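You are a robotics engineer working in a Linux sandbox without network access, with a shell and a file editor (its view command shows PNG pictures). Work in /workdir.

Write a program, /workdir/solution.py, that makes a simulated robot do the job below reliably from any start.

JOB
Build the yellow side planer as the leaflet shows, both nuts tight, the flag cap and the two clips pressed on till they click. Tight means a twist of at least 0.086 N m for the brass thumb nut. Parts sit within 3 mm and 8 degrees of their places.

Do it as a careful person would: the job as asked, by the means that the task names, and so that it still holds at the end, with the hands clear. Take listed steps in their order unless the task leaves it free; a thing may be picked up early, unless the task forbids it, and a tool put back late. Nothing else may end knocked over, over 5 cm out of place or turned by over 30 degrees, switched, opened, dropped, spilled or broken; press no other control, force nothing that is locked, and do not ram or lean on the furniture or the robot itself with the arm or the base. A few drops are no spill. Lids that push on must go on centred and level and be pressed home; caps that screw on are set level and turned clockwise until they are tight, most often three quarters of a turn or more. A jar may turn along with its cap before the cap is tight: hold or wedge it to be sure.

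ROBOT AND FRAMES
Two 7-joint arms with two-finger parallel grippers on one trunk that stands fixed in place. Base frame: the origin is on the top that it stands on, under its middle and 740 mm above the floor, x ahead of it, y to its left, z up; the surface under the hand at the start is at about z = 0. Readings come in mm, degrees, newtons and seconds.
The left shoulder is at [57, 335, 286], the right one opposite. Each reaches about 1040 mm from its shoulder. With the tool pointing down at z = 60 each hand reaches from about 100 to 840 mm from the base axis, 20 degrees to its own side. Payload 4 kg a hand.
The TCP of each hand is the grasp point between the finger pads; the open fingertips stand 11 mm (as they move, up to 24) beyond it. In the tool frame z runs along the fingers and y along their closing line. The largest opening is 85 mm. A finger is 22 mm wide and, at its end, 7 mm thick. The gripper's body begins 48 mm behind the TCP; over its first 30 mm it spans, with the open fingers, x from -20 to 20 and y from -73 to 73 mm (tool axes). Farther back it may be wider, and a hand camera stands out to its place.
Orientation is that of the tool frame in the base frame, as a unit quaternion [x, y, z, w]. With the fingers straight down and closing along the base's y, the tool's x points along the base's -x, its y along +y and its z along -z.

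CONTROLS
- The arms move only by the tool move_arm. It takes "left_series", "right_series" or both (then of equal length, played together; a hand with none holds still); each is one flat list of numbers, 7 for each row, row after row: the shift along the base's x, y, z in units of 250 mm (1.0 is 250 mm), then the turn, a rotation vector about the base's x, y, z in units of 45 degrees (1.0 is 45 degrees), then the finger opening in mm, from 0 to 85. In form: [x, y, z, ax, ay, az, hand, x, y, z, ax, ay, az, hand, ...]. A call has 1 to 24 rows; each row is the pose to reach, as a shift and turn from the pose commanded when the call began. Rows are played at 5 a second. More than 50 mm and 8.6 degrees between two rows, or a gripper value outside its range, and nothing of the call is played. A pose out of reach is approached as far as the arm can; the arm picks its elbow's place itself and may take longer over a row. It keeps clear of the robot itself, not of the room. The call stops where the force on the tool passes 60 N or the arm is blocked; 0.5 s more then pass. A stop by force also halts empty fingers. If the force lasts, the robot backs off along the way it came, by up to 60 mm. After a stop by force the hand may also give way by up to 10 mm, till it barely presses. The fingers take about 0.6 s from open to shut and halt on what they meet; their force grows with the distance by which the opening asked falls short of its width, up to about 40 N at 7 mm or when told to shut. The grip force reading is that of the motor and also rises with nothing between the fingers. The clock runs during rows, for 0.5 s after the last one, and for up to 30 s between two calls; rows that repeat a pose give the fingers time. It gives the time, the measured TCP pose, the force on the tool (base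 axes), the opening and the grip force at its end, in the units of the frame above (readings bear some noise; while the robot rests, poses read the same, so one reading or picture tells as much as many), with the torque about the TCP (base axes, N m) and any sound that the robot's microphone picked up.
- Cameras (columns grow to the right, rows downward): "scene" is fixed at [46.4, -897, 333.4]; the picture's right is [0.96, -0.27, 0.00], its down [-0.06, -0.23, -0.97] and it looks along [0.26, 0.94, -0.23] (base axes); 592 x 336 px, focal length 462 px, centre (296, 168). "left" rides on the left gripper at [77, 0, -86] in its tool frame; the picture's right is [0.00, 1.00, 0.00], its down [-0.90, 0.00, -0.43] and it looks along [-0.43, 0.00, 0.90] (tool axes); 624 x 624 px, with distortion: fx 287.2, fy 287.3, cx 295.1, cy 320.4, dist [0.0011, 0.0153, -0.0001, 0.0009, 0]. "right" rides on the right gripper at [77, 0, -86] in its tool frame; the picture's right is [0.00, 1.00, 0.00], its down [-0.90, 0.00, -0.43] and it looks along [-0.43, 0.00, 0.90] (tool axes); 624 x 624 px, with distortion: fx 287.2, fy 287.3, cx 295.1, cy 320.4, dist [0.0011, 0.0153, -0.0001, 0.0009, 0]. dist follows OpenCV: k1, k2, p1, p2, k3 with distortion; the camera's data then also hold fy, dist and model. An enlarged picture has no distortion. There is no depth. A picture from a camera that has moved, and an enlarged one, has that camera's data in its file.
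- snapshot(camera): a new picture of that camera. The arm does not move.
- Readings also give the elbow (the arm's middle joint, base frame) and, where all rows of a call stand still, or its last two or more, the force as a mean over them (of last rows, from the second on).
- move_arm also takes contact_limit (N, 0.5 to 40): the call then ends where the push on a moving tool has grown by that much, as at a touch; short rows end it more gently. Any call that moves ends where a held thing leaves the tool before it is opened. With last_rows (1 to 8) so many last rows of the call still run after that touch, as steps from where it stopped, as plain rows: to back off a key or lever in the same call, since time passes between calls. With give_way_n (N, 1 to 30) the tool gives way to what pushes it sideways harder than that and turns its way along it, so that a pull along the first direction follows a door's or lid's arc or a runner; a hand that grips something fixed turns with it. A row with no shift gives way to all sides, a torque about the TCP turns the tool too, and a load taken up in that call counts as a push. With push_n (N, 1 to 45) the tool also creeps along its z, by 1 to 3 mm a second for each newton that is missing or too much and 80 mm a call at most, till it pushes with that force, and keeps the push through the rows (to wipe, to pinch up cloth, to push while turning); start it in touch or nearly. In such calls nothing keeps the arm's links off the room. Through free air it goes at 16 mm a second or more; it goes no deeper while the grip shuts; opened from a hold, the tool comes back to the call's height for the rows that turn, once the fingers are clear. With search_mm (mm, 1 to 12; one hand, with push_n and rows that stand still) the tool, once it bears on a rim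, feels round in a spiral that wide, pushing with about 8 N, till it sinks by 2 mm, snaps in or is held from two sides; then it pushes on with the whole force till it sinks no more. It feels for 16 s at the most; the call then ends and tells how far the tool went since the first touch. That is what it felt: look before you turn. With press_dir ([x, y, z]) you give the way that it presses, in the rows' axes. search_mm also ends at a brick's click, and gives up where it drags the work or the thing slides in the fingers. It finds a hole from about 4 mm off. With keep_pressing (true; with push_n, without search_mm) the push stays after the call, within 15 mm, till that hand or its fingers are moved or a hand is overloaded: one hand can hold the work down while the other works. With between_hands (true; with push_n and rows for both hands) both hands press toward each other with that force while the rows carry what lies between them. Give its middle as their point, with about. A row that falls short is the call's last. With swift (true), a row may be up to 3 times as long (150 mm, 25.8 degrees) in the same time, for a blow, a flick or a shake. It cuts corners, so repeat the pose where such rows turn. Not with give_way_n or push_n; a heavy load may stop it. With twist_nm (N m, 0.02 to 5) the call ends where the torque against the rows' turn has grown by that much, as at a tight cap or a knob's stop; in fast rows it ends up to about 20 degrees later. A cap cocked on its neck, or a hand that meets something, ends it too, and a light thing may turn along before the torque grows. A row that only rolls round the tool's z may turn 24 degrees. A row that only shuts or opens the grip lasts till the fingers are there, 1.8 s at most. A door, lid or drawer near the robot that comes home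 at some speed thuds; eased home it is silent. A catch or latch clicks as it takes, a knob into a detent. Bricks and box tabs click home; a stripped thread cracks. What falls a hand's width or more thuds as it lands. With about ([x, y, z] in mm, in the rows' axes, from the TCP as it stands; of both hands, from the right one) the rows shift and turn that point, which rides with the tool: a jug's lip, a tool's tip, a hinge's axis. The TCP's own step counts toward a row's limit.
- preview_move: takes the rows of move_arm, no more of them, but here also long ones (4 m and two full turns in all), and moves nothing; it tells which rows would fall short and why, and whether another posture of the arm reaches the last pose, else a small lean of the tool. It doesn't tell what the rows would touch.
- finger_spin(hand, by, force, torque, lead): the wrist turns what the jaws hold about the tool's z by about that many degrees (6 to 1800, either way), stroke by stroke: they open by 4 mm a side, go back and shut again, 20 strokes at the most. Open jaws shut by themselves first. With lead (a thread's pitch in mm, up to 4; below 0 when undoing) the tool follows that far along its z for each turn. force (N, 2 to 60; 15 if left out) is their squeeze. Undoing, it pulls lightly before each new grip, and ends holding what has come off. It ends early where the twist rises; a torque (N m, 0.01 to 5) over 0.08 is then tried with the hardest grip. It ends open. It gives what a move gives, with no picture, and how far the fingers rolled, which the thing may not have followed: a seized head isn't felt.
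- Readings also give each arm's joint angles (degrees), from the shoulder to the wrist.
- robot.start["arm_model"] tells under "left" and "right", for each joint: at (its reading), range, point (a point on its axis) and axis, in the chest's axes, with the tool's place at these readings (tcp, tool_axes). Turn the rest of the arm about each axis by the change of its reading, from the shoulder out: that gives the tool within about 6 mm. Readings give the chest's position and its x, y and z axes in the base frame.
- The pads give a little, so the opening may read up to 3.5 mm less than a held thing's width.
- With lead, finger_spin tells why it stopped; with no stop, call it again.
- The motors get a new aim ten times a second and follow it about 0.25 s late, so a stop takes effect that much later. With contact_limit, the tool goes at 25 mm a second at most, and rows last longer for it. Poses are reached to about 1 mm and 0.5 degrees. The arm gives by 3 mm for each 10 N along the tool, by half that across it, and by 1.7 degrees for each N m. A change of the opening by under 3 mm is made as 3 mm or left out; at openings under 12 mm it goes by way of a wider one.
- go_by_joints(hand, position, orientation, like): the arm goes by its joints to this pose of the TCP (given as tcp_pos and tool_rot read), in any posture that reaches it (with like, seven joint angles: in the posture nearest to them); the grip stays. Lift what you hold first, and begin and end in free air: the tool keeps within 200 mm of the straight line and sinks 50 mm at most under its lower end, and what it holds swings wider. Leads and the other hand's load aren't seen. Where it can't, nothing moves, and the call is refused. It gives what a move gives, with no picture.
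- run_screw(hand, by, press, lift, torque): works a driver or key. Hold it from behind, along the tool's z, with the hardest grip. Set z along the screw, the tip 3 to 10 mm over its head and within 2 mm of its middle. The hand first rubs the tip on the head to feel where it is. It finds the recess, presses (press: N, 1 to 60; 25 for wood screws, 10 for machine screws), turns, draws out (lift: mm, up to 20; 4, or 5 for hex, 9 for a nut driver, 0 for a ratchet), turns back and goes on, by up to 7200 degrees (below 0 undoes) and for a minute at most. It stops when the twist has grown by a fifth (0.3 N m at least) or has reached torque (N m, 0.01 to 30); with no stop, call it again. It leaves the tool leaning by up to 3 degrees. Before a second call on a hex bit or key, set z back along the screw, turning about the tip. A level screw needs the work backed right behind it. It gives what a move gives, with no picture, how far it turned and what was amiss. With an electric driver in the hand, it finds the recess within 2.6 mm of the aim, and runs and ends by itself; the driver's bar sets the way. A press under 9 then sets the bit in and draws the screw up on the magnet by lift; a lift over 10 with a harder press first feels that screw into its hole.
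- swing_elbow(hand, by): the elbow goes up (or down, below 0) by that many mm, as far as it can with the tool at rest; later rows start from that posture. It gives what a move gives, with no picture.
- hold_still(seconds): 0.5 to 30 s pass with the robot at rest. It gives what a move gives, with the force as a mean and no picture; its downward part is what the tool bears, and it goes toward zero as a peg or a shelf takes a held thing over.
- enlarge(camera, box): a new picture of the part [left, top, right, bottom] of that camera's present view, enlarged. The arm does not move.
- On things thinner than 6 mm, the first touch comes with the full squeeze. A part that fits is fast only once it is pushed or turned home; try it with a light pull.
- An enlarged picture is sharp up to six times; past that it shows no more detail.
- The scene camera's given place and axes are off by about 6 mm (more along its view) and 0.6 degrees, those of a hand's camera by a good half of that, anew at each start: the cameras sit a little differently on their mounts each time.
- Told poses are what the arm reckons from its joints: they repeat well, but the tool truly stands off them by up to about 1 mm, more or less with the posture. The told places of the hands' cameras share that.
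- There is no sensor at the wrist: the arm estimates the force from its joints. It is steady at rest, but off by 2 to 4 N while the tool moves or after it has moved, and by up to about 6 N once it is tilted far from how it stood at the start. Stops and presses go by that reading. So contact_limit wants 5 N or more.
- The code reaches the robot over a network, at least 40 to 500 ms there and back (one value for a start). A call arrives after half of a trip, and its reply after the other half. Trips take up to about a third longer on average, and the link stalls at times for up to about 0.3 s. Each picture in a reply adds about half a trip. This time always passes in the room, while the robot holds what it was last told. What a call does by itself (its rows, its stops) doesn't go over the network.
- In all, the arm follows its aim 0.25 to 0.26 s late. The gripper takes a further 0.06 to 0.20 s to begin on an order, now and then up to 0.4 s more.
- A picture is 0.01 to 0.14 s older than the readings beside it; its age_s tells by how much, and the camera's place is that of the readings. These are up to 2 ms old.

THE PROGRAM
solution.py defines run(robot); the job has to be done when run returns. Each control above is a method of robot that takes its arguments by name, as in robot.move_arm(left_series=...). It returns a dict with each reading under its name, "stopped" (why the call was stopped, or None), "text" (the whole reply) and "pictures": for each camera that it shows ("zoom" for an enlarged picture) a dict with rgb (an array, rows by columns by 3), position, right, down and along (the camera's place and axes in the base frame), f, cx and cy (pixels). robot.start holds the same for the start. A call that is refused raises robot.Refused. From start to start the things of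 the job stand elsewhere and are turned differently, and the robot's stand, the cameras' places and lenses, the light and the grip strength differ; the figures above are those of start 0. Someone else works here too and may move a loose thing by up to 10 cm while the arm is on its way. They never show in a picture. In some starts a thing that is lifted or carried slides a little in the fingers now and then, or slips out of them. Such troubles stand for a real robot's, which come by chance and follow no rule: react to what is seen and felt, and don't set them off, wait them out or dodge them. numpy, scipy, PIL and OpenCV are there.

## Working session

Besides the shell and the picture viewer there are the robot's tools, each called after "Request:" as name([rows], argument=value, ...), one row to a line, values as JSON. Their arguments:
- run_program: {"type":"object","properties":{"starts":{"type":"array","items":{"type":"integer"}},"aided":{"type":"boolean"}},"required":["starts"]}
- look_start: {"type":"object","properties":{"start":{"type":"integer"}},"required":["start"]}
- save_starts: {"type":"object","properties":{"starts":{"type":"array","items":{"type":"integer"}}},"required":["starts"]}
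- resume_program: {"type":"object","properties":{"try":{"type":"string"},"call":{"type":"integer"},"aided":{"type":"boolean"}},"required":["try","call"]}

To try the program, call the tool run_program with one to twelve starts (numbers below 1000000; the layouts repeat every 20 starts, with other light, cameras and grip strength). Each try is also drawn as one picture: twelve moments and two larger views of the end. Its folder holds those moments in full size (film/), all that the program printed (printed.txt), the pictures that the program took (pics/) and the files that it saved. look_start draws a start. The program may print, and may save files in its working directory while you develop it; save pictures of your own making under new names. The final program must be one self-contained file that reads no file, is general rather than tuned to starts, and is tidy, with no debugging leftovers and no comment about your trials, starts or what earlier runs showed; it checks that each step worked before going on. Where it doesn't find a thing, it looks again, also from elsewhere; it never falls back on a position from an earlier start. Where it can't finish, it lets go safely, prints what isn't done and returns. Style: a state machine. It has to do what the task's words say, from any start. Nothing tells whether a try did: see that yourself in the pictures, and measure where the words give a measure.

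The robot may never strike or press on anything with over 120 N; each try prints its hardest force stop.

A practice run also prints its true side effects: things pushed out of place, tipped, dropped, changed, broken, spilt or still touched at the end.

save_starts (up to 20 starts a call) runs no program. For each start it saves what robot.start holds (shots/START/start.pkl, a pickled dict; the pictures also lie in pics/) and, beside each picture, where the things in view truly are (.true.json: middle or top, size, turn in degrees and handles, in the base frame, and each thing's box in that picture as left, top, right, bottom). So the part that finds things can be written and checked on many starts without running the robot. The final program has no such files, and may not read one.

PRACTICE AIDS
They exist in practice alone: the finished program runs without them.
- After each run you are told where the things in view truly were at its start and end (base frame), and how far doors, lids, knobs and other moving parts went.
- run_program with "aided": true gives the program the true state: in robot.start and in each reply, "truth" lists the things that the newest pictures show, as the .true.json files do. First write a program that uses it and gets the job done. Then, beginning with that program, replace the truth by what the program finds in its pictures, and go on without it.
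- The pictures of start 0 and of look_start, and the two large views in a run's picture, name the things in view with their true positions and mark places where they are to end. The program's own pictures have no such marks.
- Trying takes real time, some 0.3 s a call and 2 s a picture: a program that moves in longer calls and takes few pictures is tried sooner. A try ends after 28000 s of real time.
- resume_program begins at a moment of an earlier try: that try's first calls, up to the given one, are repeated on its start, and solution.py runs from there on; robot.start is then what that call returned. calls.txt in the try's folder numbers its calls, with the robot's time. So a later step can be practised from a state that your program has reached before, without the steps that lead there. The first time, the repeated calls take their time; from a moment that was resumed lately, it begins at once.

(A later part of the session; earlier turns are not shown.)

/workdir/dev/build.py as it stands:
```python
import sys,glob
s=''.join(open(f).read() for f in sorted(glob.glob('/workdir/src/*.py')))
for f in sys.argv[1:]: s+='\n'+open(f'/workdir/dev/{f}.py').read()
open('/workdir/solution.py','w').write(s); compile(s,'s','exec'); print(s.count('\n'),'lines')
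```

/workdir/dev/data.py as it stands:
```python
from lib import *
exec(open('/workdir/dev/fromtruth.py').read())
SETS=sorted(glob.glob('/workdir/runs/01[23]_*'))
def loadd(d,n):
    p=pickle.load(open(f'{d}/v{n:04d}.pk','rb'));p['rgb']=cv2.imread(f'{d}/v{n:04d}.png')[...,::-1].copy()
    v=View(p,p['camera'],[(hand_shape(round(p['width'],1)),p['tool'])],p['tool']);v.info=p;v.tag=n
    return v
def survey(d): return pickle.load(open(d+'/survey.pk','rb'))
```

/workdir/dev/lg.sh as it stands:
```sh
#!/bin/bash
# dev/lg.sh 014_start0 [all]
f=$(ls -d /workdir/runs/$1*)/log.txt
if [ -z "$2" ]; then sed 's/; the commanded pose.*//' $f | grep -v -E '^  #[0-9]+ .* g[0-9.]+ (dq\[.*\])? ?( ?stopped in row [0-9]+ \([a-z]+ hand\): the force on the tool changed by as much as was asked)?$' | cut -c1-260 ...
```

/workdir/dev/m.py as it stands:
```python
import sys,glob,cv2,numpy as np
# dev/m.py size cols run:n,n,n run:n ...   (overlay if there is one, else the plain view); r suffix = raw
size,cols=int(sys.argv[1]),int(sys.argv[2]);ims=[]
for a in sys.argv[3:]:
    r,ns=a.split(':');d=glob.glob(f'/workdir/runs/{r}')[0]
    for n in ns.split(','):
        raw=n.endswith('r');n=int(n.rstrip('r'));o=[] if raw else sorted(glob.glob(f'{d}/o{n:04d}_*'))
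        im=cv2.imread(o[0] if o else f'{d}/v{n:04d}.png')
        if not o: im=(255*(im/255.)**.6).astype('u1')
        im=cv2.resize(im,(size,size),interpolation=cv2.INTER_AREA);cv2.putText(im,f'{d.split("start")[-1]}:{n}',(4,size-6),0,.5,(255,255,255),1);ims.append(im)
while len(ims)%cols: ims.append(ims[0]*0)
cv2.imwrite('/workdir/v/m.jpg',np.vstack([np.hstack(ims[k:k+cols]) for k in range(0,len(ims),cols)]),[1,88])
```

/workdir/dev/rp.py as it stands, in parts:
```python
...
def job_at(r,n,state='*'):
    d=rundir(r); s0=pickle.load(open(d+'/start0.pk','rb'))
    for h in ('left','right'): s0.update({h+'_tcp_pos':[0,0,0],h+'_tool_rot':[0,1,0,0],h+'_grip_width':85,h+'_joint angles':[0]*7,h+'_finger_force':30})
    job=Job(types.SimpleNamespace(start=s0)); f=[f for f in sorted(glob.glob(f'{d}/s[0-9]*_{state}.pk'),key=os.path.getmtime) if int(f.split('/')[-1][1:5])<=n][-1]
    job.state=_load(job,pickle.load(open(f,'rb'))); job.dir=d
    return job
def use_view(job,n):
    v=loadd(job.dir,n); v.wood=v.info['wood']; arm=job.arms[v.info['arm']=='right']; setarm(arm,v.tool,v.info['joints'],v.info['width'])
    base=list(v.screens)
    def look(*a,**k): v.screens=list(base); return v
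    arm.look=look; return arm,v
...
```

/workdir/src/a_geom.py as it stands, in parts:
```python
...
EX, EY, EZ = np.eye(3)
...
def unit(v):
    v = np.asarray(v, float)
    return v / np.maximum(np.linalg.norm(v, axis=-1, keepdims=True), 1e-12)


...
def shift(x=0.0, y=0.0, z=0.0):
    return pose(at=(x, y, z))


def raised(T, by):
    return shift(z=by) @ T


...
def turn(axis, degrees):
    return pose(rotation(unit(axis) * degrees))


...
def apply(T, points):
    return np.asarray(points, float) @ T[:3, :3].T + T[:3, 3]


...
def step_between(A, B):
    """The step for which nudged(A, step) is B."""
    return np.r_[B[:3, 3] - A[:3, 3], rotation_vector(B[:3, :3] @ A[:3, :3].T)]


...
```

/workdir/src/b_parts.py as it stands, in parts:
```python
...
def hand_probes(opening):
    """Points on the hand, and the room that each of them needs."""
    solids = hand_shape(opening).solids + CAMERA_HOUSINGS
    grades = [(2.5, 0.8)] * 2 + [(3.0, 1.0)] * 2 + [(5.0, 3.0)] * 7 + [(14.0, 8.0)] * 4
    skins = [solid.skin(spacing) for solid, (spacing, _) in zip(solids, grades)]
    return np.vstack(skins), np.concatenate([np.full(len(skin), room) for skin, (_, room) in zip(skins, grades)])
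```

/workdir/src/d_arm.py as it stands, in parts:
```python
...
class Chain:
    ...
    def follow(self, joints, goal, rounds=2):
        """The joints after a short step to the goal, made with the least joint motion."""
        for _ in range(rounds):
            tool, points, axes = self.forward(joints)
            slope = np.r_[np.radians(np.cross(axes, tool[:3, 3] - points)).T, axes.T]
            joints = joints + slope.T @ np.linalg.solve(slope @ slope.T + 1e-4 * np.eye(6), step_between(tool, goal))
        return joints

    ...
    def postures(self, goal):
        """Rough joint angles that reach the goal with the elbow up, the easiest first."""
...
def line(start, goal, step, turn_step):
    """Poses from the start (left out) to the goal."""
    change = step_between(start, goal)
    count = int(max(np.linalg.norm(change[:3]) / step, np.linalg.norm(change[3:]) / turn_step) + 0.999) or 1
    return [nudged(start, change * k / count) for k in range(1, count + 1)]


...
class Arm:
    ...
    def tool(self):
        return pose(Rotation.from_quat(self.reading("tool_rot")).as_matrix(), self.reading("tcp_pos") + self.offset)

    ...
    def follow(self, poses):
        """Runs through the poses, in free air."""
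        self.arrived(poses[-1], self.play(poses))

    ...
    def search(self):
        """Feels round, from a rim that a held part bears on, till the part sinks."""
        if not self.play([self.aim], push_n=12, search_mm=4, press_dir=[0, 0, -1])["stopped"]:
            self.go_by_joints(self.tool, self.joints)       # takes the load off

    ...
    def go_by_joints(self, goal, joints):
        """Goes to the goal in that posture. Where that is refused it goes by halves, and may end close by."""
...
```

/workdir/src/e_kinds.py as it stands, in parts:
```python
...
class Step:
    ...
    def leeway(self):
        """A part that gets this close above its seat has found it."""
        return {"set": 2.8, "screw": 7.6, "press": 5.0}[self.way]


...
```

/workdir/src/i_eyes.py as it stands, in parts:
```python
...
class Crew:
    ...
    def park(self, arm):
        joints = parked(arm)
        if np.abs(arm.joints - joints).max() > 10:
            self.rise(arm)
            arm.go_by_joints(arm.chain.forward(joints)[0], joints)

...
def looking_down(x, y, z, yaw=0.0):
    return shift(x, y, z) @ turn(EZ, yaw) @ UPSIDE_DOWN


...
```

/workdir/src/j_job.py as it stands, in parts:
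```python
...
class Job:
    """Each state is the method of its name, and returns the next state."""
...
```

```bash
cd /workdir && dev/lg.sh 025_start73 | grep -E "id#.*slug|confirm#.*slug|surveyed|^==|GRASP:|#17[89]|#18[01]" | tail -32 | cut -c1-170; python3 dev/m.py 320 4 025_start73:176,176r,246,246r,304,304r,309,309r
```

```text
   confirm#157 slug[259.2 228.8  27.1] up[ 0. -0.  1.] s0.80 f0.57 v1.00 w1.61 d[-0.5  0.9  0.1 -0.1 -0.2  0.3]
== slug[199.7 135.2  19.2] up[-0.6  0.1  0.8] r c2.1 lean 9/30 w15/27 g0.0   4s
   confirm#176 slug[203.  136.1  18.5] up[-0.6  0.1  0.8] s0.59 f0.74 v1.00 w1.35 d[ 3.4  1.  -0.8 -0.2 -0.7 -0.2]
== slug[203.  136.1  18.5] up[-0.6  0.1  0.8] r c2.7 lean 28/10 w15/27 g0.6   4s
   confirm#180 slug[199.  135.9  18.2] up[-0.6  0.1  0.8] s0.68 f0.75 v1.00 w1.59 d[-3.8 -0.1 -0.4  0.5 -1.4 -0.5]
[GRASP #180 t526]
GRASP: the fingers did not shut on the slug
   id#194 slug[199.6 135.4  18.9] up[-0.6 -0.4  0.7] s0.74 f0.73 v1.00 w1.39 1.8s
   id#211 slug[201.4 140.2  21.4] up[0.6 0.1 0.8] s0.59 f0.69 v1.00 w1.29 2.4s
   id#220 slug[204.2 129.8  22.5] up[-0.8 -0.  -0.7] s0.64 f0.66 v1.00 w1.33 2.2s
   id#228 slug[196.4 134.5   9. ] up[0. 0. 1.] s0.50 f0.72 v1.00 w1.39 2.2s
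   id#232 slug[198.1 139.5   7.4] up[-1. -0. -0.] s0.58 f0.69 v1.00 w1.38 2.8s
   id#233 slug[ 176.7 -242.8   22.6] up[-1.  -0.1 -0.1] s0.32 f0.28 v1.00 w0.51 UNSURE 3.8s
   id#238 slug[202.5 140.7  22.1] up[-0.7  0.  -0.7] s0.61 f0.67 v1.00 w1.19 UNSURE 2.4s
   id#242 slug[ 734.2 -461.4    7.4] up[-1. -0.  0.] s0.19 f0.55 v1.00 w0.68 UNSURE 2.3s
   id#243 slug[ -69.7 -474.7    9. ] up[-0.  0.  1.] s0.13 f0.36 v0.62 w0.57 UNSURE 2.4s
   surveyed; missing {} clutter 1
== slug[198.1 139.5   7.4] up[-1. -0. -0.] r c5.0 lean 0/0 w18/30 g4.0 VIA [ 460.7 -228.2   25.4] up[-1.  0.  0.] skew 7s
   confirm#246 slug[198.1 134.7   9. ] up[-0.  0.  1.] s0.46 f0.73 v1.00 w1.11 UNSURE d[  5.5   2.4  -7.4  34.6 -87.  -48.1]
   id#255 slug[200.  135.4  22.7] up[0.6 0.3 0.7] s0.72 f0.68 v1.00 w1.48 2.1s
   id#271 slug[202.2 140.3  22.2] up[0.7 0.1 0.7] s0.66 f0.67 v1.00 w1.40 2.4s
   id#279 slug[204.4 130.1  22.5] up[-0.8 -0.  -0.7] s0.61 f0.65 v1.00 w1.38 2.3s
   id#286 slug[196.3 134.2   9. ] up[0. 0. 1.] s0.51 f0.73 v1.00 w1.39 2.3s
   id#290 slug[198.  139.3   7.4] up[-1.  0.  0.] s0.56 f0.68 v1.00 w1.33 2.7s
   id#295 slug[735.2 423.4   7.4] up[-1.  0.  0.] s0.20 f0.43 v1.00 w0.66 UNSURE 2.6s
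   id#296 slug[203.  140.6  22.8] up[-0.7  0.   0.7] s0.61 f0.65 v1.00 w1.32 2.2s
   id#300 slug[ 734.1 -469.1    7.4] up[-1. -0.  0.] s0.17 f0.63 v1.00 w0.69 UNSURE 2.0s
   surveyed; missing {} clutter 1
== slug[200.  135.4  22.7] up[0.6 0.3 0.7] r c1.4 lean 24/20 w15/27 g0.0   4s
   confirm#304 slug[199.2 135.7  18.5] up[0.7 0.  0.7] s0.65 f0.72 v1.00 w1.27 d[ -13.2   -0.2   -4.3   -0.3   21.2 -159.2]
== slug[199.2 135.7  18.5] up[0.7 0.  0.7] l c2.7 lean 23/20 w15/27 g0.6   5s
   confirm#309 slug[201.3 136.1   9. ] up[-0. -0.  1.] s0.44 f0.52 v1.00 w1.10 UNSURE d[  8.3   0.8 -11.9  61.1  -3.8 152.9]
```

View /workdir/v/m.jpg

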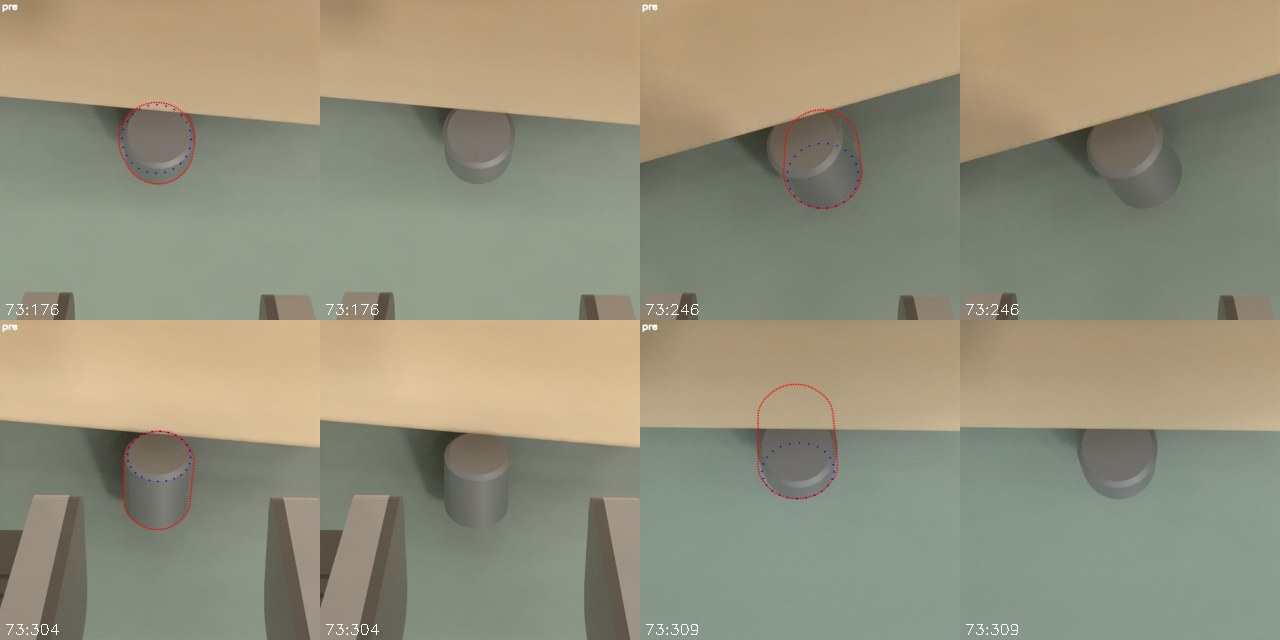

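```bash
cd /workdir && dev/lg.sh 025_start77 all | grep -E "#(99|10[0-9]) " | sed 's/F\[.*M\[[^]]*\]//' | cut -c1-260; cat > dev/t_near.py <<'E'
from rp import *
np.set_printoptions(precision=1, suppress=True, linewidth=200)
def near(job,arm,tool,w):
    P=hand_probes(w)[0]; H=apply(tool,P); B=job.planner.balls[arm]
    D=cdist(H,B[:,:3])-B[:,3]; i,j=np.unravel_index(D.argmin(),D.shape)
    col=job.arms[arm is job.arms[0]].chain.shoulder
    r=np.hypot(*(H[:,:2]-col[:2]).T); k=r.argmin()
    print('tcp',tool[:3,3],'gap %.0f'%D.min(),'pt',P[i],H[i],'ball',B[j],'| axis dist %.0f'%r[k],P[k],H[k], 'body axis', [round(float(np.hypot(*(apply(tool,(0,0,z))-col)[:2]))) for z in (0,-60,-120,-180,-240)])
r,n=sys.argv[1],int(sys.argv[2]); job=job_at(r,n); arm,v=use_view(job,n)
print(arm.joints, v.tool[:3,:3].T.round(2).tolist(), job.planner.leeway(arm,arm.joints))
for z in map(float,sys.argv[3:]): near(job,arm,raised(v.tool,z-v.tool[2,3]),20)
E
python3 dev/t_near.py 025_start77 103 33 88 139 215; grep -n "confirm#" runs/025_start74/log.txt | sed -n 3,4p | cut -c1-80; python3 dev/t_near.py 025_start74 $(grep -E "confirm#[0-9]+ slug\[ *15[4-7]" runs/025_start74/log.txt | head -1 | grep -o -E "#[0-9]+" | tr -d '#') 33 88 139 215
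```

```text
  #100 t258 go_by_ r  p[230.2 256.1 246.3]  w23.6 g0.0 dq[-0.4 -0.1 -1.4 -0.1  1.2 -0.  -0.9] 
  #102 t260 move_a7 r  p[148.5 285.6  92.2]  w19.6 g0.1  
   confirm#103 slug[151.8 287.3   9. ] up[0. 0. 1.] s0.61 f0.64 v1.00 w1.43 d[-0.8  1.9  0.  -0.  -0.   0.1]
[GRASP #103 t260]
  #104 t263 move_a1 r  p[148.2 286.5  87.7]  w23.6 g0.0  right hand out of reach, approached as far as the arm can: row 1 (row 1: the arm would meet the robot's body; short by 5.0 mm and 0.0 degrees)
  #105 t266 move_a9 r {'contact_limit': 10.0} p[148.1 286.7  42.8]  w23.6 g0.0  
   feel#105 free d[ 0.4 -1.   5.1 -0.1 -0.1  0. ] F[-0.1  1.8  0.6]
  #106 t267 move_a1 r  p[148.2 286.9  43.5]  w0.0 g31.0  
  #107 t268 move_a1 r  p[148.2 286.8  41.9]  w22.9 g0.1  
[RECOVER #107 t268]
[SURVEY #107 t268]
  #108 t270 move_a5 r  p[148.1 287.  139.5]  w22.9 g0.1  right hand out of reach, approached as far as the arm can: row 3 (row 3: the arm would meet the other arm; short by 9.0 mm and 0.0 degrees)
[RECOVER #108 t270]
[SURVEY #108 t270]
  #109 t271 move_a2 r  p[147.8 286.8 138.8]  w22.9 g0.2  right hand out of reach, approached as far as the arm can: row 1 (row 1: the arm would meet the other arm; short by 38.0 mm and 0.0 degrees)
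[RECOVER #109 t271]
[SURVEY #109 t271]
[ 75.8  54.4  -2.3  60.8  -8.6  66.2 -80.1] [[0.98, -0.11, -0.17], [-0.11, -0.99, 0.0], [-0.17, 0.02, -0.99]] 5.576752599808685
tcp [148.5 285.6  33. ] gap 11 pt [-50.7 -18.  -87. ] [115.8 307.5 127.4] ball [ 60.  329.9 125.   49. ] | axis dist 60 [-50.7 -18.  -87. ] [115.8 307.5 127.4] body axis [99, 109, 119, 128, 138]
tcp [148.5 285.6  88. ] gap 8 pt [ -55.  -18. -122.] [117.5 307.3 217.6] ball [ 60.  329.9 245.   60. ] | axis dist 60 [-50.7 -18.  -87. ] [115.8 307.5 182.4] body axis [99, 109, 119, 128, 138]
tcp [148.5 285.6 139. ] gap -2 pt [ -55.  -18. -122.] [117.5 307.3 268.6] ball [ 60.  329.9 285.   66. ] | axis dist 60 [-50.7 -18.  -87. ] [115.8 307.5 233.4] body axis [99, 109, 119, 128, 138]
tcp [148.5 285.6 215. ] gap -1 pt [-50.7 -18.  -87. ] [115.8 307.5 309.4] ball [ 60.  329.9 285.   66. ] | axis dist 60 [-50.7 -18.  -87. ] [115.8 307.5 309.4] body axis [99, 109, 119, 128, 138]
98:   confirm#74 slug[157.4 285.7   9. ] up[0. 0. 1.] s0.73 f0.54 v1.00 w1.48 d[
124:   confirm#93 slug[109.  247.5   8.9] up[ 0. -0.  1.] s0.70 f0.54 v1.00 w1.3
[ 71.7  61.8  -0.2  47.1 -17.4  81.3 -56.7] [[0.92, 0.18, -0.34], [0.19, -0.98, -0.0], [-0.33, -0.06, -0.94]] 28.1973644203902
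tcp [164.1 286.   33. ] gap 40 pt [-50.7 -18.  -87. ] [143.1 299.9 132.1] ball [ 60. 330. 125.  49.] | axis dist 88 [-50.7 -18.  -87. ] [143.1 299.9 132.1] body axis [113, 131, 149, 168, 187]
tcp [164.1 286.   88. ] gap 38 pt [ -55.  -18. -122.] [150.8 301.3 221.5] ball [ 60. 330. 245.  60.] | axis dist 88 [-50.7 -18.  -87. ] [143.1 299.9 187.1] body axis [113, 131, 149, 168, 187]
tcp [164.1 286.  139. ] gap 29 pt [-50.7 -18.  -87. ] [143.1 299.9 238.1] ball [ 60. 330. 245.  60.] | axis dist 88 [-50.7 -18.  -87. ] [143.1 299.9 238.1] body axis [113, 131, 149, 168, 187]
tcp [164.1 286.  215. ] gap 27 pt [-50.7 -18.  -87. ] [143.1 299.9 314.1] ball [ 60. 330. 285.  66.] | axis dist 88 [-50.7 -18.  -87. ] [143.1 299.9 314.1] body axis [113, 131, 149, 168, 187]
```

```bash
cd /workdir && cat > dev/exp12.py <<'E'
def run(robot):
    import re
    np.set_printoptions(precision=0, suppress=True, linewidth=200)
    job = Job(robot); L, R = job.arms; P = job.planner
    job.crew.park(L); out = []
    cases = [(R, L.chain.shoulder[:2], (290, 230)), (R, R.chain.shoulder[:2], (290, -230)), (R, np.zeros(2), (300, -60))]
    for arm, target, start in cases:
        for yaw, tilt in ((0, 0), (180, 0), (90, 0), (-90, 0), (180, -20), (180, 20), (135, 0), (-135, 0), (45, 0)):
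            T = looking_down(*start, 215, yaw) @ turn(EY, tilt)
            js = [arm.chain.follow(j, T, 4) for s, j in arm.chain.postures(T)]
            js = [j for j in js if P.leeway(arm, j) > 0]
            if not js: continue
            try: arm.go_by_joints(T, js[0])
            except Setback as e: print(e); continue
            for z in (35, 140, 215):
                d = unit(np.r_[target - np.array(start), 0])
                poses = line(T, raised(T, z - 215), 45, 8) + [shift(*d * s) @ raised(T, z - 215) for s in range(15, 286, 15)]
                rows = [np.r_[step_between(T, G) / (250, 250, 250, 45, 45, 45), 20] for G in poses]
                txt = robot.preview_move(right_series=np.ravel(rows).tolist())['text']
                m = re.search(r'row (\d+): ([^;]*); short by ([\d.]+)', txt)
                if not m: print('?', txt[:200]); continue
                k = int(m[1]) - 1; G = shift(*-d * float(m[3])) @ poses[k]
                j = arm.joints
                for Q in poses[:k] + [G]: j = arm.chain.follow(j, Q)
                out.append((target, yaw, tilt, z, G, j, m[2]))
                print(target, yaw, tilt, z, 'r%.0f' % np.linalg.norm(G[:2, 3] - target), 'leeway %.0f' % P.leeway(arm, j), m[2][-18:])
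    import pickle; pickle.dump(out, open('near.pk', 'wb'))
E
python3 dev/build.py exp12
```

```text
2251 lines
```

Request:
run_program(starts=[7])

```text
start 7: the program ran to its end; ended at 206 s after 109 calls; force stops 0; side effects: none; picture: runs/026_start7/film.png
truly, at the start (base frame, mm): ballast slug middle [291.0, 239.0, 27.0], turned -79.0 degrees; ballast slug middle [340.0, 195.0, 27.0], turned 29.0 degrees; ballast slug middle [218.0, 271.0, 27.0], turned -70.0 degrees; ballast slug middle [166.0, 181.0, 9.0], turned -9.0 degrees; short foam float middle [172.0, 343.0, 9.0], turned -144.0 degrees; long foam float middle [333.0, 335.0, 27.0], turned 103.0 degrees; planer cover middle [455.0, 255.0, 33.0], turned -90.0 degrees; tow arm middle [425.0, -44.0, 48.0], turned 56.0 degrees; tail bracket middle [499.0, -284.0, 34.0], turned -17.0 degrees; strike flag middle [376.0, -244.0, 31.0], turned -180.0 degrees; red release clip middle [168.0, -31.0, 7.0], turned 112.0 degrees; blue release clip middle [288.0, -330.0, 25.0], turned -81.0 degrees; brass thumb nut middle [492.0, -129.0, 25.0], turned -7.0 degrees; brass thumb nut middle [173.0, 87.0, 7.0], turned 119.0 degrees; flag cap middle [214.0, -10.0, 24.0], turned -63.0 degrees; planer leaflet middle [636.0, -7.0, 133.0], turned -90.0 degrees
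truly, at the end (base frame, mm): ballast slug middle [291.0, 239.0, 27.0], turned -79.0 degrees; ballast slug middle [340.0, 195.0, 27.0], turned 29.0 degrees; ballast slug middle [218.0, 271.0, 27.0], turned -70.0 degrees; ballast slug middle [166.0, 181.0, 9.0], turned -9.0 degrees; short foam float middle [172.0, 343.0, 9.0], turned -144.0 degrees; long foam float middle [333.0, 335.0, 27.0], turned 103.0 degrees; planer cover middle [455.0, 255.0, 33.0], turned -90.0 degrees; tow arm middle [425.0, -44.0, 48.0], turned 56.0 degrees; tail bracket middle [499.0, -284.0, 34.0], turned -17.0 degrees; strike flag middle [376.0, -244.0, 31.0], turned -180.0 degrees; red release clip middle [168.0, -31.0, 7.0], turned 112.0 degrees; blue release clip middle [288.0, -330.0, 25.0], turned -81.0 degrees; brass thumb nut middle [492.0, -129.0, 25.0], turned -7.0 degrees; brass thumb nut middle [173.0, 87.0, 7.0], turned 119.0 degrees; flag cap middle [214.0, -10.0, 24.0], turned -63.0 degrees; planer hull middle [330.0, 10.0, 39.0], turned -90.0 degrees
  60. -330.] 180 0 215 r109 leeway -9 t the robot's body
[  60. -330.] 90 0 35 r235 leeway 107 s at the shoulder)
[  60. -330.] 90 0 140 r173 leeway 36 s at the shoulder)
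[  60. -330.] 90 0 215 r126 leeway -16 t the robot's body
[  60. -330.] -90 0 35 r235 leeway 107 s at the shoulder)
[  60. -330.] -90 0 140 r173 leeway 39 s at the shoulder)
[  60. -330.] -90 0 215 r126 leeway -18 t the robot's body
[  60. -330.] 180 -20 35 r137 leeway 56 s at the shoulder)
[  60. -330.] 180 -20 140 r91 leeway 7 s at the shoulder)
[  60. -330.] 180 -20 215 r77 leeway -5 t the robot's body
[  60. -330.] 180 20 35 r257 leeway 86 s at the shoulder)
[  60. -330.] 180 20 140 r285 leeway 103 s at the shoulder)
[  60. -330.] 180 20 215 r182 leeway 27 s at the shoulder)
[  60. -330.] 135 0 35 r236 leeway 109 s at the shoulder)
[  60. -330.] 135 0 140 r173 leeway 40 s at the shoulder)
[  60. -330.] 135 0 215 r123 leeway -20 t the robot's body
[  60. -330.] -135 0 35 r236 leeway 112 s at the shoulder)
[  60. -330.] -135 0 140 r173 leeway 51 s at the shoulder)
[  60. -330.] -135 0 215 r104 leeway -6 t the robot's body
[  60. -330.] 45 0 35 r236 leeway 89 s at the shoulder)
[  60. -330.] 45 0 140 r173 leeway 9 s at the shoulder)
[  60. -330.] 45 0 215 r131 leeway -1 t the robot's body
[0. 0.] 0 0 35 r106 leeway -6 t the robot's body
[0. 0.] 0 0 140 r81 leeway -13 t the robot's body
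[0. 0.] 0 0 215 r62 leeway 1 t the robot's body
[0. 0.] 180 0 35 r70 leeway -38 t the robot's body
[0. 0.] 180 0 140 r43 leeway -25 t the robot's body
? every row is in reach
[0. 0.] 90 0 35 r111 leeway -44 t the robot's body
[0. 0.] 90 0 140 r75 leeway -25 t the robot's body
[0. 0.] 90 0 215 r57 leeway -4 t the robot's body
[0. 0.] -90 0 35 r111 leeway -35 t the robot's body
[0. 0.] -90 0 140 r75 leeway -28 t the robot's body
[0. 0.] -90 0 215 r57 leeway -2 t the robot's body
[0. 0.] 180 -20 35 r59 leeway -31 t the robot's body
? every row is in reach
? every row is in reach
[0. 0.] 180 20 35 r109 leeway -41 t the robot's body
[0. 0.] 180 20 140 r88 leeway -31 t the robot's body
[0. 0.] 180 20 215 r73 leeway -25 t the robot's body
[0. 0.] 135 0 35 r78 leeway -34 t the robot's body
[0. 0.] 135 0 140 r26 leeway -27 t the robot's body
? every row is in reach
[0. 0.] -135 0 35 r99 leeway -38 t the robot's body
[0. 0.] -135 0 140 r46 leeway -28 t the robot's body
? every row is in reach
[0. 0.] 45 0 35 r99 leeway -38 t the robot's body
[0. 0.] 45 0 140 r46 leeway -30 t the robot's body
? every row is in reach
```

```bash
cd /workdir && head -30 runs/026_start7/printed.txt | cut -c13-80
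```

```text
0 0 35 r141 leeway -5 t the robot's body
0 0 140 r149 leeway -15 meet the other arm
0 0 215 r151 leeway 16 meet the other arm
180 0 35 r112 leeway -11 t the robot's body
180 0 140 r116 leeway -5 meet the other arm
180 0 215 r120 leeway 10 meet the other arm
90 0 35 r126 leeway 1 t the robot's body
90 0 140 r126 leeway -2 t the robot's body
90 0 215 r133 leeway -9 meet the other arm
-90 0 35 r125 leeway 2 t the robot's body
-90 0 140 r125 leeway -7 t the robot's body
-90 0 215 r133 leeway -5 meet the other arm
180 -20 35 r84 leeway 3 t the robot's body
180 -20 140 r83 leeway 3 meet the other arm
180 -20 215 r86 leeway 1 meet the other arm
180 20 35 r191 leeway -34 meet the other arm
180 20 140 r155 leeway -30 meet the other arm
180 20 215 r167 leeway -15 meet the other arm
135 0 35 r113 leeway -10 t the robot's body
135 0 140 r115 leeway -7 meet the other arm
135 0 215 r118 leeway -1 meet the other arm
-135 0 35 r130 leeway 3 t the robot's body
-135 0 140 r130 leeway -1 t the robot's body
-135 0 215 r128 leeway -17 meet the other arm
45 0 35 r130 leeway 2 t the robot's body
45 0 140 r130 leeway -7 t the robot's body
45 0 215 r128 leeway -15 meet the other arm
] 0 0 35 r235 leeway 84 s at the shoulder)
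] 0 0 140 r173 leeway 13 s at the shoulder)
] 0 0 215 r131 leeway -26 t the robot's body
```

```bash
cd /workdir && ls && wc -l src/*.py && ls dev && ls runs | tail -30
```

```text
dev
pics
runs
shots
solution.py
src
start0
v
   203 src/a_geom.py
   130 src/b_parts.py
   242 src/c_fit.py
   233 src/d_arm.py
   161 src/e_kinds.py
   165 src/f_world.py
   339 src/g_plan.py
   122 src/h_see.py
   262 src/i_eyes.py
   366 src/j_job.py
  2223 total
base0.py
build.py
data.py
dbg2.py
debug.py
ed.py
exp1.py
exp10.py
exp11.py
exp12.py
exp2.py
exp3.py
exp4.py
exp5.py
exp6.py
exp7.py
exp8.py
exp9.py
explib.py
fromtruth.py
he.pk
hull.pk
lg.sh
lib.py
log.sh
m.py
m_fin.py
m_flag.py
m_foam.py
m_he.py
m_hole.py
m_hull.py
m_ik.py
m_parts.py
m_parts2.py
m_parts3.py
m_room.py
mk_tones.py
mont.py
rect.py
rp.py
sm.py
st.py
t_arm.py
t_base.py
t_cal.py
t_carry.py
t_col.py
t_col2.py
t_dark.py
t_foam.py
t_full.py
t_hand.py
t_hole.py
t_kin.py
t_near.py
t_np.py
t_np2.py
t_plan.py
t_rec.py
t_seat.py
t_tone.py
t_tones.py
t_why.py
tones.pk
truth.py
019_start25
020_start25
021_start42
021_start43
021_start46
021_start47
021_start48
021_start49
021_start50
021_start51
021_start52
021_start53
021_start54
021_start55
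022_start7
023_start50
024_start50
025_start62
025_start63
025_start66
025_start69
025_start71
025_start72
025_start73
025_start74
025_start75
025_start76
025_start77
025_start78
026_start7
```

```bash
cd /workdir && cat src/i_eyes.py
```

```text
# ---------------------------------------------------------------- getting about, and looking for things

class Crew:
    """Moves empty hands about: one arm works while the other stays out of its way."""

    def __init__(self, planner):
        self.planner = planner

    def rise(self, arm):
        top = self.planner.above(arm, arm.joints, arm.aim)[0]
        if top is not arm.aim:
            arm.move(top, step=40)

    def park(self, arm):
        joints = parked(arm)
        if np.abs(arm.joints - joints).max() > 10:
            self.rise(arm)
            arm.go_by_joints(arm.chain.forward(joints)[0], joints)

    def travel(self, arm, tool, joints):
        """Takes the hand, by way of a point high above it, to a pose with those joints."""
        for other in self.planner.arms:
            if other is not arm:
                self.park(other)
        top, joints = self.planner.above(arm, joints, tool)
        self.rise(arm)
        if not self.planner.passable(arm, arm.joints, joints):
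            self.park(arm)
        arm.go_by_joints(top, joints)

    def hover(self, arm, tool):
        """Takes the open hand to a pose in free air. Tells whether the arm reaches it."""
        joints = next(self.planner.postures(arm, tool, self.planner.world.pillars()), None)
        if joints is not None:
            self.travel(arm, tool, joints)
            if np.linalg.norm(step_between(arm.aim, tool)) > 1 or arm.opening < 85:
                arm.opening = 85.0
                arm.move(tool, tool)
        return joints is not None


def looking_down(x, y, z, yaw=0.0):
    return shift(x, y, z) @ turn(EZ, yaw) @ UPSIDE_DOWN


LOOKOUTS = [(0, looking_down(285, 150, 394)), (1, looking_down(285, -280, 394)),
            (0, looking_down(400, 330, 394)), (1, looking_down(400, -450, 394)),
            (0, looking_down(370, 0, 250)), (1, looking_down(370, -150, 250)),
            (0, looking_down(330, 60, 350, -90)), (1, looking_down(330, -190, 350, 90)),
            (0, looking_down(330, 330, 300, 90)), (1, looking_down(330, -420, 300, -90))]
WORK_AREA = Shape([box((30, 680), (-650, 540), (0, 1))])
PART_HEIGHT = 22.0
JIG_PLAY = [(0, 0, 0), (2.5, 0, 0), (-2.5, 0, 0), (0, 3, 0), (0, -3, 0), (0, 0, 1.5), (0, 0, -1.5), (0, 6, 0), (0, -6, 0)]


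def blobs(view, likeness, least, most):
    """The outlines, at a part's usual height, of the patches with an area (square mm) in that range; the largest first."""
    found = []
    for contour in cv2.findContours(np.uint8(likeness > 0.5), cv2.RETR_EXTERNAL, cv2.CHAIN_APPROX_NONE)[0]:
        outline = view.at_height(contour[:, 0], PART_HEIGHT)
        area = (cv2.contourArea(contour) + len(contour) / 2) * view.pixel_size(outline.mean(axis=0)) ** 2
        if least < area < most:
            found.append((area, outline))
    return [outline for _, outline in sorted(found, key=lambda blob: -blob[0])]


def shows(view, free, thing):
    """Whether a wide view shows the thing's hue all over its place."""
    mask = view.mask(thing.kind.painted, thing.pose)
    return mask.any() and free[mask].all() and view.likeness(thing.kind.colour)[mask].mean() > 0.6


class Eyes:
    """Finds the hull and the parts with the hands' cameras, and keeps the world up to date."""

    def __init__(self, crew):
        self.crew = crew
        self.arms, self.world = crew.planner.arms, crew.planner.world
        self.doubts = []            # things that a close look did not bear out
        trunk = [(arm.chain.shoulder[:2], 54, 330) for arm in self.arms] + [((0, 0), 85, 200)]
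        self.trunk = Shape([lathe([(radius, 0), (radius, top)], *at, 12) for at, radius, top in trunk])

    def look(self, arm, points=None, border=6.0, without=None):
        view = arm.look(points, border)
        view.screens += self.world.screens(without)
        return view

    def lookouts(self):
        """Takes the arms in turn to the lookouts; yields the arm that stands at one."""
        for side, tool in LOOKOUTS:
            if self.crew.hover(self.arms[side], tool):
                yield self.arms[side]

    def identify(self, arm, outline, kinds, relief, guesses=()):
        """The best sighting for a blob, from an enlarged picture of it."""
        near = (outline.min(axis=0) + outline.max(axis=0)) / 2
        reach = np.linalg.norm(outline - near, axis=1).max() / 2 + 6
        size = max(kind.shape.size for kind in kinds)
        view = self.look(arm, outline, 12 + max(0.0, size - 2 * reach) * (0.6 if kinds[0] is not FLAG else 1.1))
        guesses = [guess for guess in guesses if guess.kind in kinds and np.linalg.norm(guess.middle - near) < size + 20]
        return Patch(view, kinds, near, reach).recognise(relief, guesses)

    def find_hull(self):
        for arm in self.lookouts():
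            view = arm.look()
            for outline in blobs(view, view.likeness(HULL.colour), 12000, 40000):
                sighting = self.identify(arm, outline, [HULL], Relief())
                if sighting.support > 0.7 and sighting.seen > 0.9:
                    return sighting.thing.pose
        raise Setback("the hull is not to be seen")

    def calibrate(self, arm):
        """Finds where the arm's camera sits, by its own fingers and the level hull. Returns the hull's pose as this arm tells it."""
        hull = self.world.hull.pose
        tool = looking_down(*hull[:2, 3], 150)
        if not self.crew.hover(arm, tool):
            raise Setback(f"the {arm.name} arm does not reach over the hull")
        hand = hand_shape(round(arm.width, 1))
        seen = arm.look(np.vstack([self.world.hull.skin] + [apply(tool, solid.corners) for solid in hand.solids[:2]]), 10)
        mount = arm.mount
        for reach in (6.0, 1.5, 1.0):
            fingers = fit_shape(hand, np.eye(4), View(seen.picture, mount), (8, 8, 8, 0.01, 0.01, 0.5), reach)
            mount = inv(fingers.pose) @ mount
            view = View(seen.picture, seen.tool @ mount, seen.screens)
            fit = fit_shape(HULL.shape, hull, view, (8, 8, 8, 1, 1, 1), reach)
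            hull = fit.pose
            if reach > 1:
                mount = pose(seen.tool[:3, :3].T @ swing(hull[:3, 2], EZ) @ view.camera[:3, :3], mount[:3, 3])
        if min(fingers.support, fit.support) < 0.5:
            raise Setback(f"the {arm.name} camera shows its fingers or the hull too poorly")
        arm.mount = mount
        return levelled(hull)

    def survey(self):
        """Looks for all the parts that are still needed, from one lookout after another until none is missing.

        Faint sightings count only where no lookout gives a better one.
        """
        world = self.world
        remembered = [thing for thing in world.loose if not self.doubted(thing)]
        world.loose, faint = [], []
        for count, arm in enumerate(self.lookouts()):
            view = arm.look()
            view.screens += [(self.trunk, np.eye(4)), (LEAFLET, world.board)]
            free = view.mask(WORK_AREA, np.eye(4)) & ~covered(view, view.screens, 6)
            if count < 2:
                arm.wood = view.wood = np.median(view.tones[free & view.mask(BOARD, world.board)], axis=0)
                self.find_clutter(view, keep=count > 0)
                free[:, np.abs(np.arange(view.size[0]) - view.centre[0]) > 0.7 * view.f] = False
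                world.loose += [thing for thing in remembered if self.is_wanted(thing) and shows(view, free, thing)]
            for kinds in dict.fromkeys(tuple(look_alikes(kind)) for kind in PARTS):
                faint += self.sweep(arm, view, free, kinds, thorough=count >= 2)
            if count and not self.unfound():
                break
        for sighting in sorted(faint, key=lambda sighting: 0.4 * self.doubted(sighting.thing) - sighting.worth):
            if self.is_wanted(sighting.thing):
                world.loose.append(sighting.thing)

    def doubted(self, thing):
        return sum(other.kind is thing.kind and np.linalg.norm(other.middle - thing.middle) < 10 for other in self.doubts)

    def unfound(self):
        """How many parts of each kind are still needed and not known to lie anywhere."""
        world = self.world
        return collections.Counter(step.kind for step in world.todo) - collections.Counter(thing.kind for thing in world.loose)

    def is_wanted(self, thing):
        """Whether the thing is of a missing kind, and lies on the table where no known one does."""
        overlaps = [(other.kind.shape.gap(apply(inv(other.pose), thing.skin)) < 1).mean() for other in self.world.loose]
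        return thing.kind in self.unfound() and max(overlaps, default=0) < 0.3 and WORK_AREA.gap(thing.middle[None] * (1, 1, 0))[0] < 1

    def find_clutter(self, view, keep):
        """Takes what is large and teal for a heap of cloth."""
        teal = cv2.GaussianBlur(view.colours["teal"], (0, 0), 2) * ~covered(view, view.screens, 0)
        heaps = [view.at_height(view.project(outline)[0], 10) for outline in blobs(view, teal, 4000, 150000)]
        self.world.clutter = (self.world.clutter if keep else []) + [
            Pillar(np.vstack([heap[::8] + 25 * EZ, (heap[::8] + heap.mean(axis=0)) / 2 + 120 * EZ])) for heap in heaps]

    def sweep(self, arm, view, free, kinds, thorough):
        """Adds to the world what lies in the blobs of one hue that nothing known explains. Returns the faint sightings."""
        world, colour, faint, passed = self.world, kinds[0].colour, [], []
        sizes = [kind.painted.size for kind in kinds]
        guesses = [Thing(step.kind, raised(world.seat(step), by)) for step in world.todo
                   if step.kind is world.todo[0].kind for by in (0, step.kind.engages / 2)]
        see_through = colour != "yellow" and (thorough or colour != "brass")        # shade on yellow looks like brass
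        while len(passed) < 6 and any(kind in self.unfound() for kind in kinds):
            known = [(t.kind.shape, t.pose) for t in world.things() if not (see_through and t.kind.colour == "yellow")]
            likeness = view.likeness(colour) * (free & ~covered(view, known, 2.5))
            fresh = [outline for outline in blobs(view, likeness, 0.1 * min(sizes) ** 2, 2.5 * max(sizes) ** 2)
                     if all(np.linalg.norm(outline.mean(axis=0) - point) > 6 for point in passed)]
            if not fresh:
                break
            sighting = self.identify(arm, fresh[0], kinds, Relief(world), guesses)
            if sighting.firm and not self.doubted(sighting.thing) and self.is_wanted(sighting.thing):
                world.loose.append(sighting.thing)
            else:
                passed.append(fresh[0].mean(axis=0))
                faint += [sighting] if sighting.sure else []
        return faint

    def confirm(self, arm, thing):
        """The loose thing as a close look shows it, or None."""
        view = self.look(arm, thing.skin, 18, without=thing)
        patch = Patch(view, [thing.kind], apply(thing.pose, thing.kind.painted.middle), 10)
        sighting = patch.recognise(Relief(self.world, without=thing), [thing])
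        return sighting.thing if sighting.sure or min(sighting.support, sighting.seen) > 0.8 else None

    def in_hand(self, arm, kind, held):
        """The fit of a held part in the tool's frame. It may have slid down the pads, or swung between them."""
        shape = kind.shape.squashed(held[1, :3], arm.width) if kind.soft else kind.shape
        view = self.look(arm, apply(arm.tool @ held, shape.skin()), 9)
        hanging = view.tool @ pose(swing(EZ, view.tool[2, :3] * (-1, 0, -1)))
        view, start = view.within(hanging), inv(hanging) @ view.tool @ held
        fit = fit_shape(shape, start, view, (0.6, 0.4, 0.6, 0.7, 1.5, 0.7), 1.5)
        if fit.support < 0.8 or np.linalg.norm(step_between(start, fit.pose) / (1, 1, 1, 3, 3, 3)) > 1.2:
            pinch, by = apply(view.tool, (0, 0, fingertip(arm.width) - 5)), min(12.0, 500 / shape.size)
            starts = [shift(*pinch + (0, 0, down)) @ turn(EY, by * k) @ shift(*-pinch) @ start
                      for down in (0, 5) for k in (0, -1, 1, -2, 2, -3, 3)]
            fits = [fit] + [fit_shape(shape, T, view, (1.5, 0.5, 5, 1.5, 10, 1.5), 3.5) for T in starts]
            moved = [np.linalg.norm(apply(f.pose, shape.skin()) - apply(start, shape.skin()), axis=1).mean() for f in fits]
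            fit = fits[np.argmax([f.support - 0.025 * min(by, 4.0) for f, by in zip(fits, moved)])]
        return Fit(inv(view.tool) @ fit.pose, fit.support, fit.count)

    def base(self, arm, screens=()):
        """The hull's pose as this arm tells it from where it stands, by the cover once that is on."""
        world = self.world
        thing = next((thing for thing in world.built.values() if thing.kind is COVER), world.hull)
        view = arm.look(thing.skin)
        view.screens += [(t.kind.shape, t.pose) for t in world.things(thing) if t is not world.hull] + [(BLOCKS, world.board), *screens]
        fits = []
        for x, y, yaw in JIG_PLAY:
            fits.append(fit_shape(IN_JIG[thing.kind], nudged(thing.pose, np.r_[x, y, 0, 0, 0, yaw]), view, (2.5, 2.5, 1.5, 0.3, 0.3, 1), 2.5))
            if fits[0].support > 0.93:
                break
        fit = max(fits, key=lambda fit: fit.support + 0.02 * (fit is fits[0]))
        if fit.support < 0.6 or fit.count < 50:
            raise Setback("the hull is not seen where it was")
        T = fit.pose @ inv(thing.pose) @ world.hull.pose
        world.set_hull(levelled(raised(T, BOARD_TOP - T[2, 3])))
        return T

    def near_seat(self, arm, kind, seat, without=None):
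        """The part as it is seen on its seat or caught just above it, or None."""
        view = self.look(arm, apply(seat, kind.shape.skin()), 12, without)
        fit = fit_shape(kind.shape, seat, view, (0.7, 0.7, 3, 2, 2, 2), 2.5)
        if fit.support < 0.88 and kind.drops:
            tilt, middle = min(25.0, 400 / kind.shape.size), shift(*apply(seat, kind.shape.middle))
            starts = [nudged(middle, np.r_[EZ * kind.engages / 2, axis]) @ inv(middle) @ seat
                      for axis in [np.zeros(3), *ring(0, 0, 0, tilt, 6), *ring(0, 0, 0, 2 * tilt, 10)]]
            rival = max((fit_shape(kind.shape, T, view, (3, 3, 2, tilt / 2, tilt / 2, 2), 3.0) for T in starts), key=lambda f: f.support)
            fit = rival if rival.support > fit.support + 0.03 else fit
        return Thing(kind, fit.pose) if fit.support > 0.65 else None


def is_home(thing, seat):
    """Whether a part that was seen near its seat is on it."""
    if thing is None:
        return False
    gap = step_between(seat, thing.pose)
    return max(*np.abs(gap[:3]), thing.kind.height(thing.pose, seat)) < 3.5 and np.linalg.norm(gap[3:]) < 9
```

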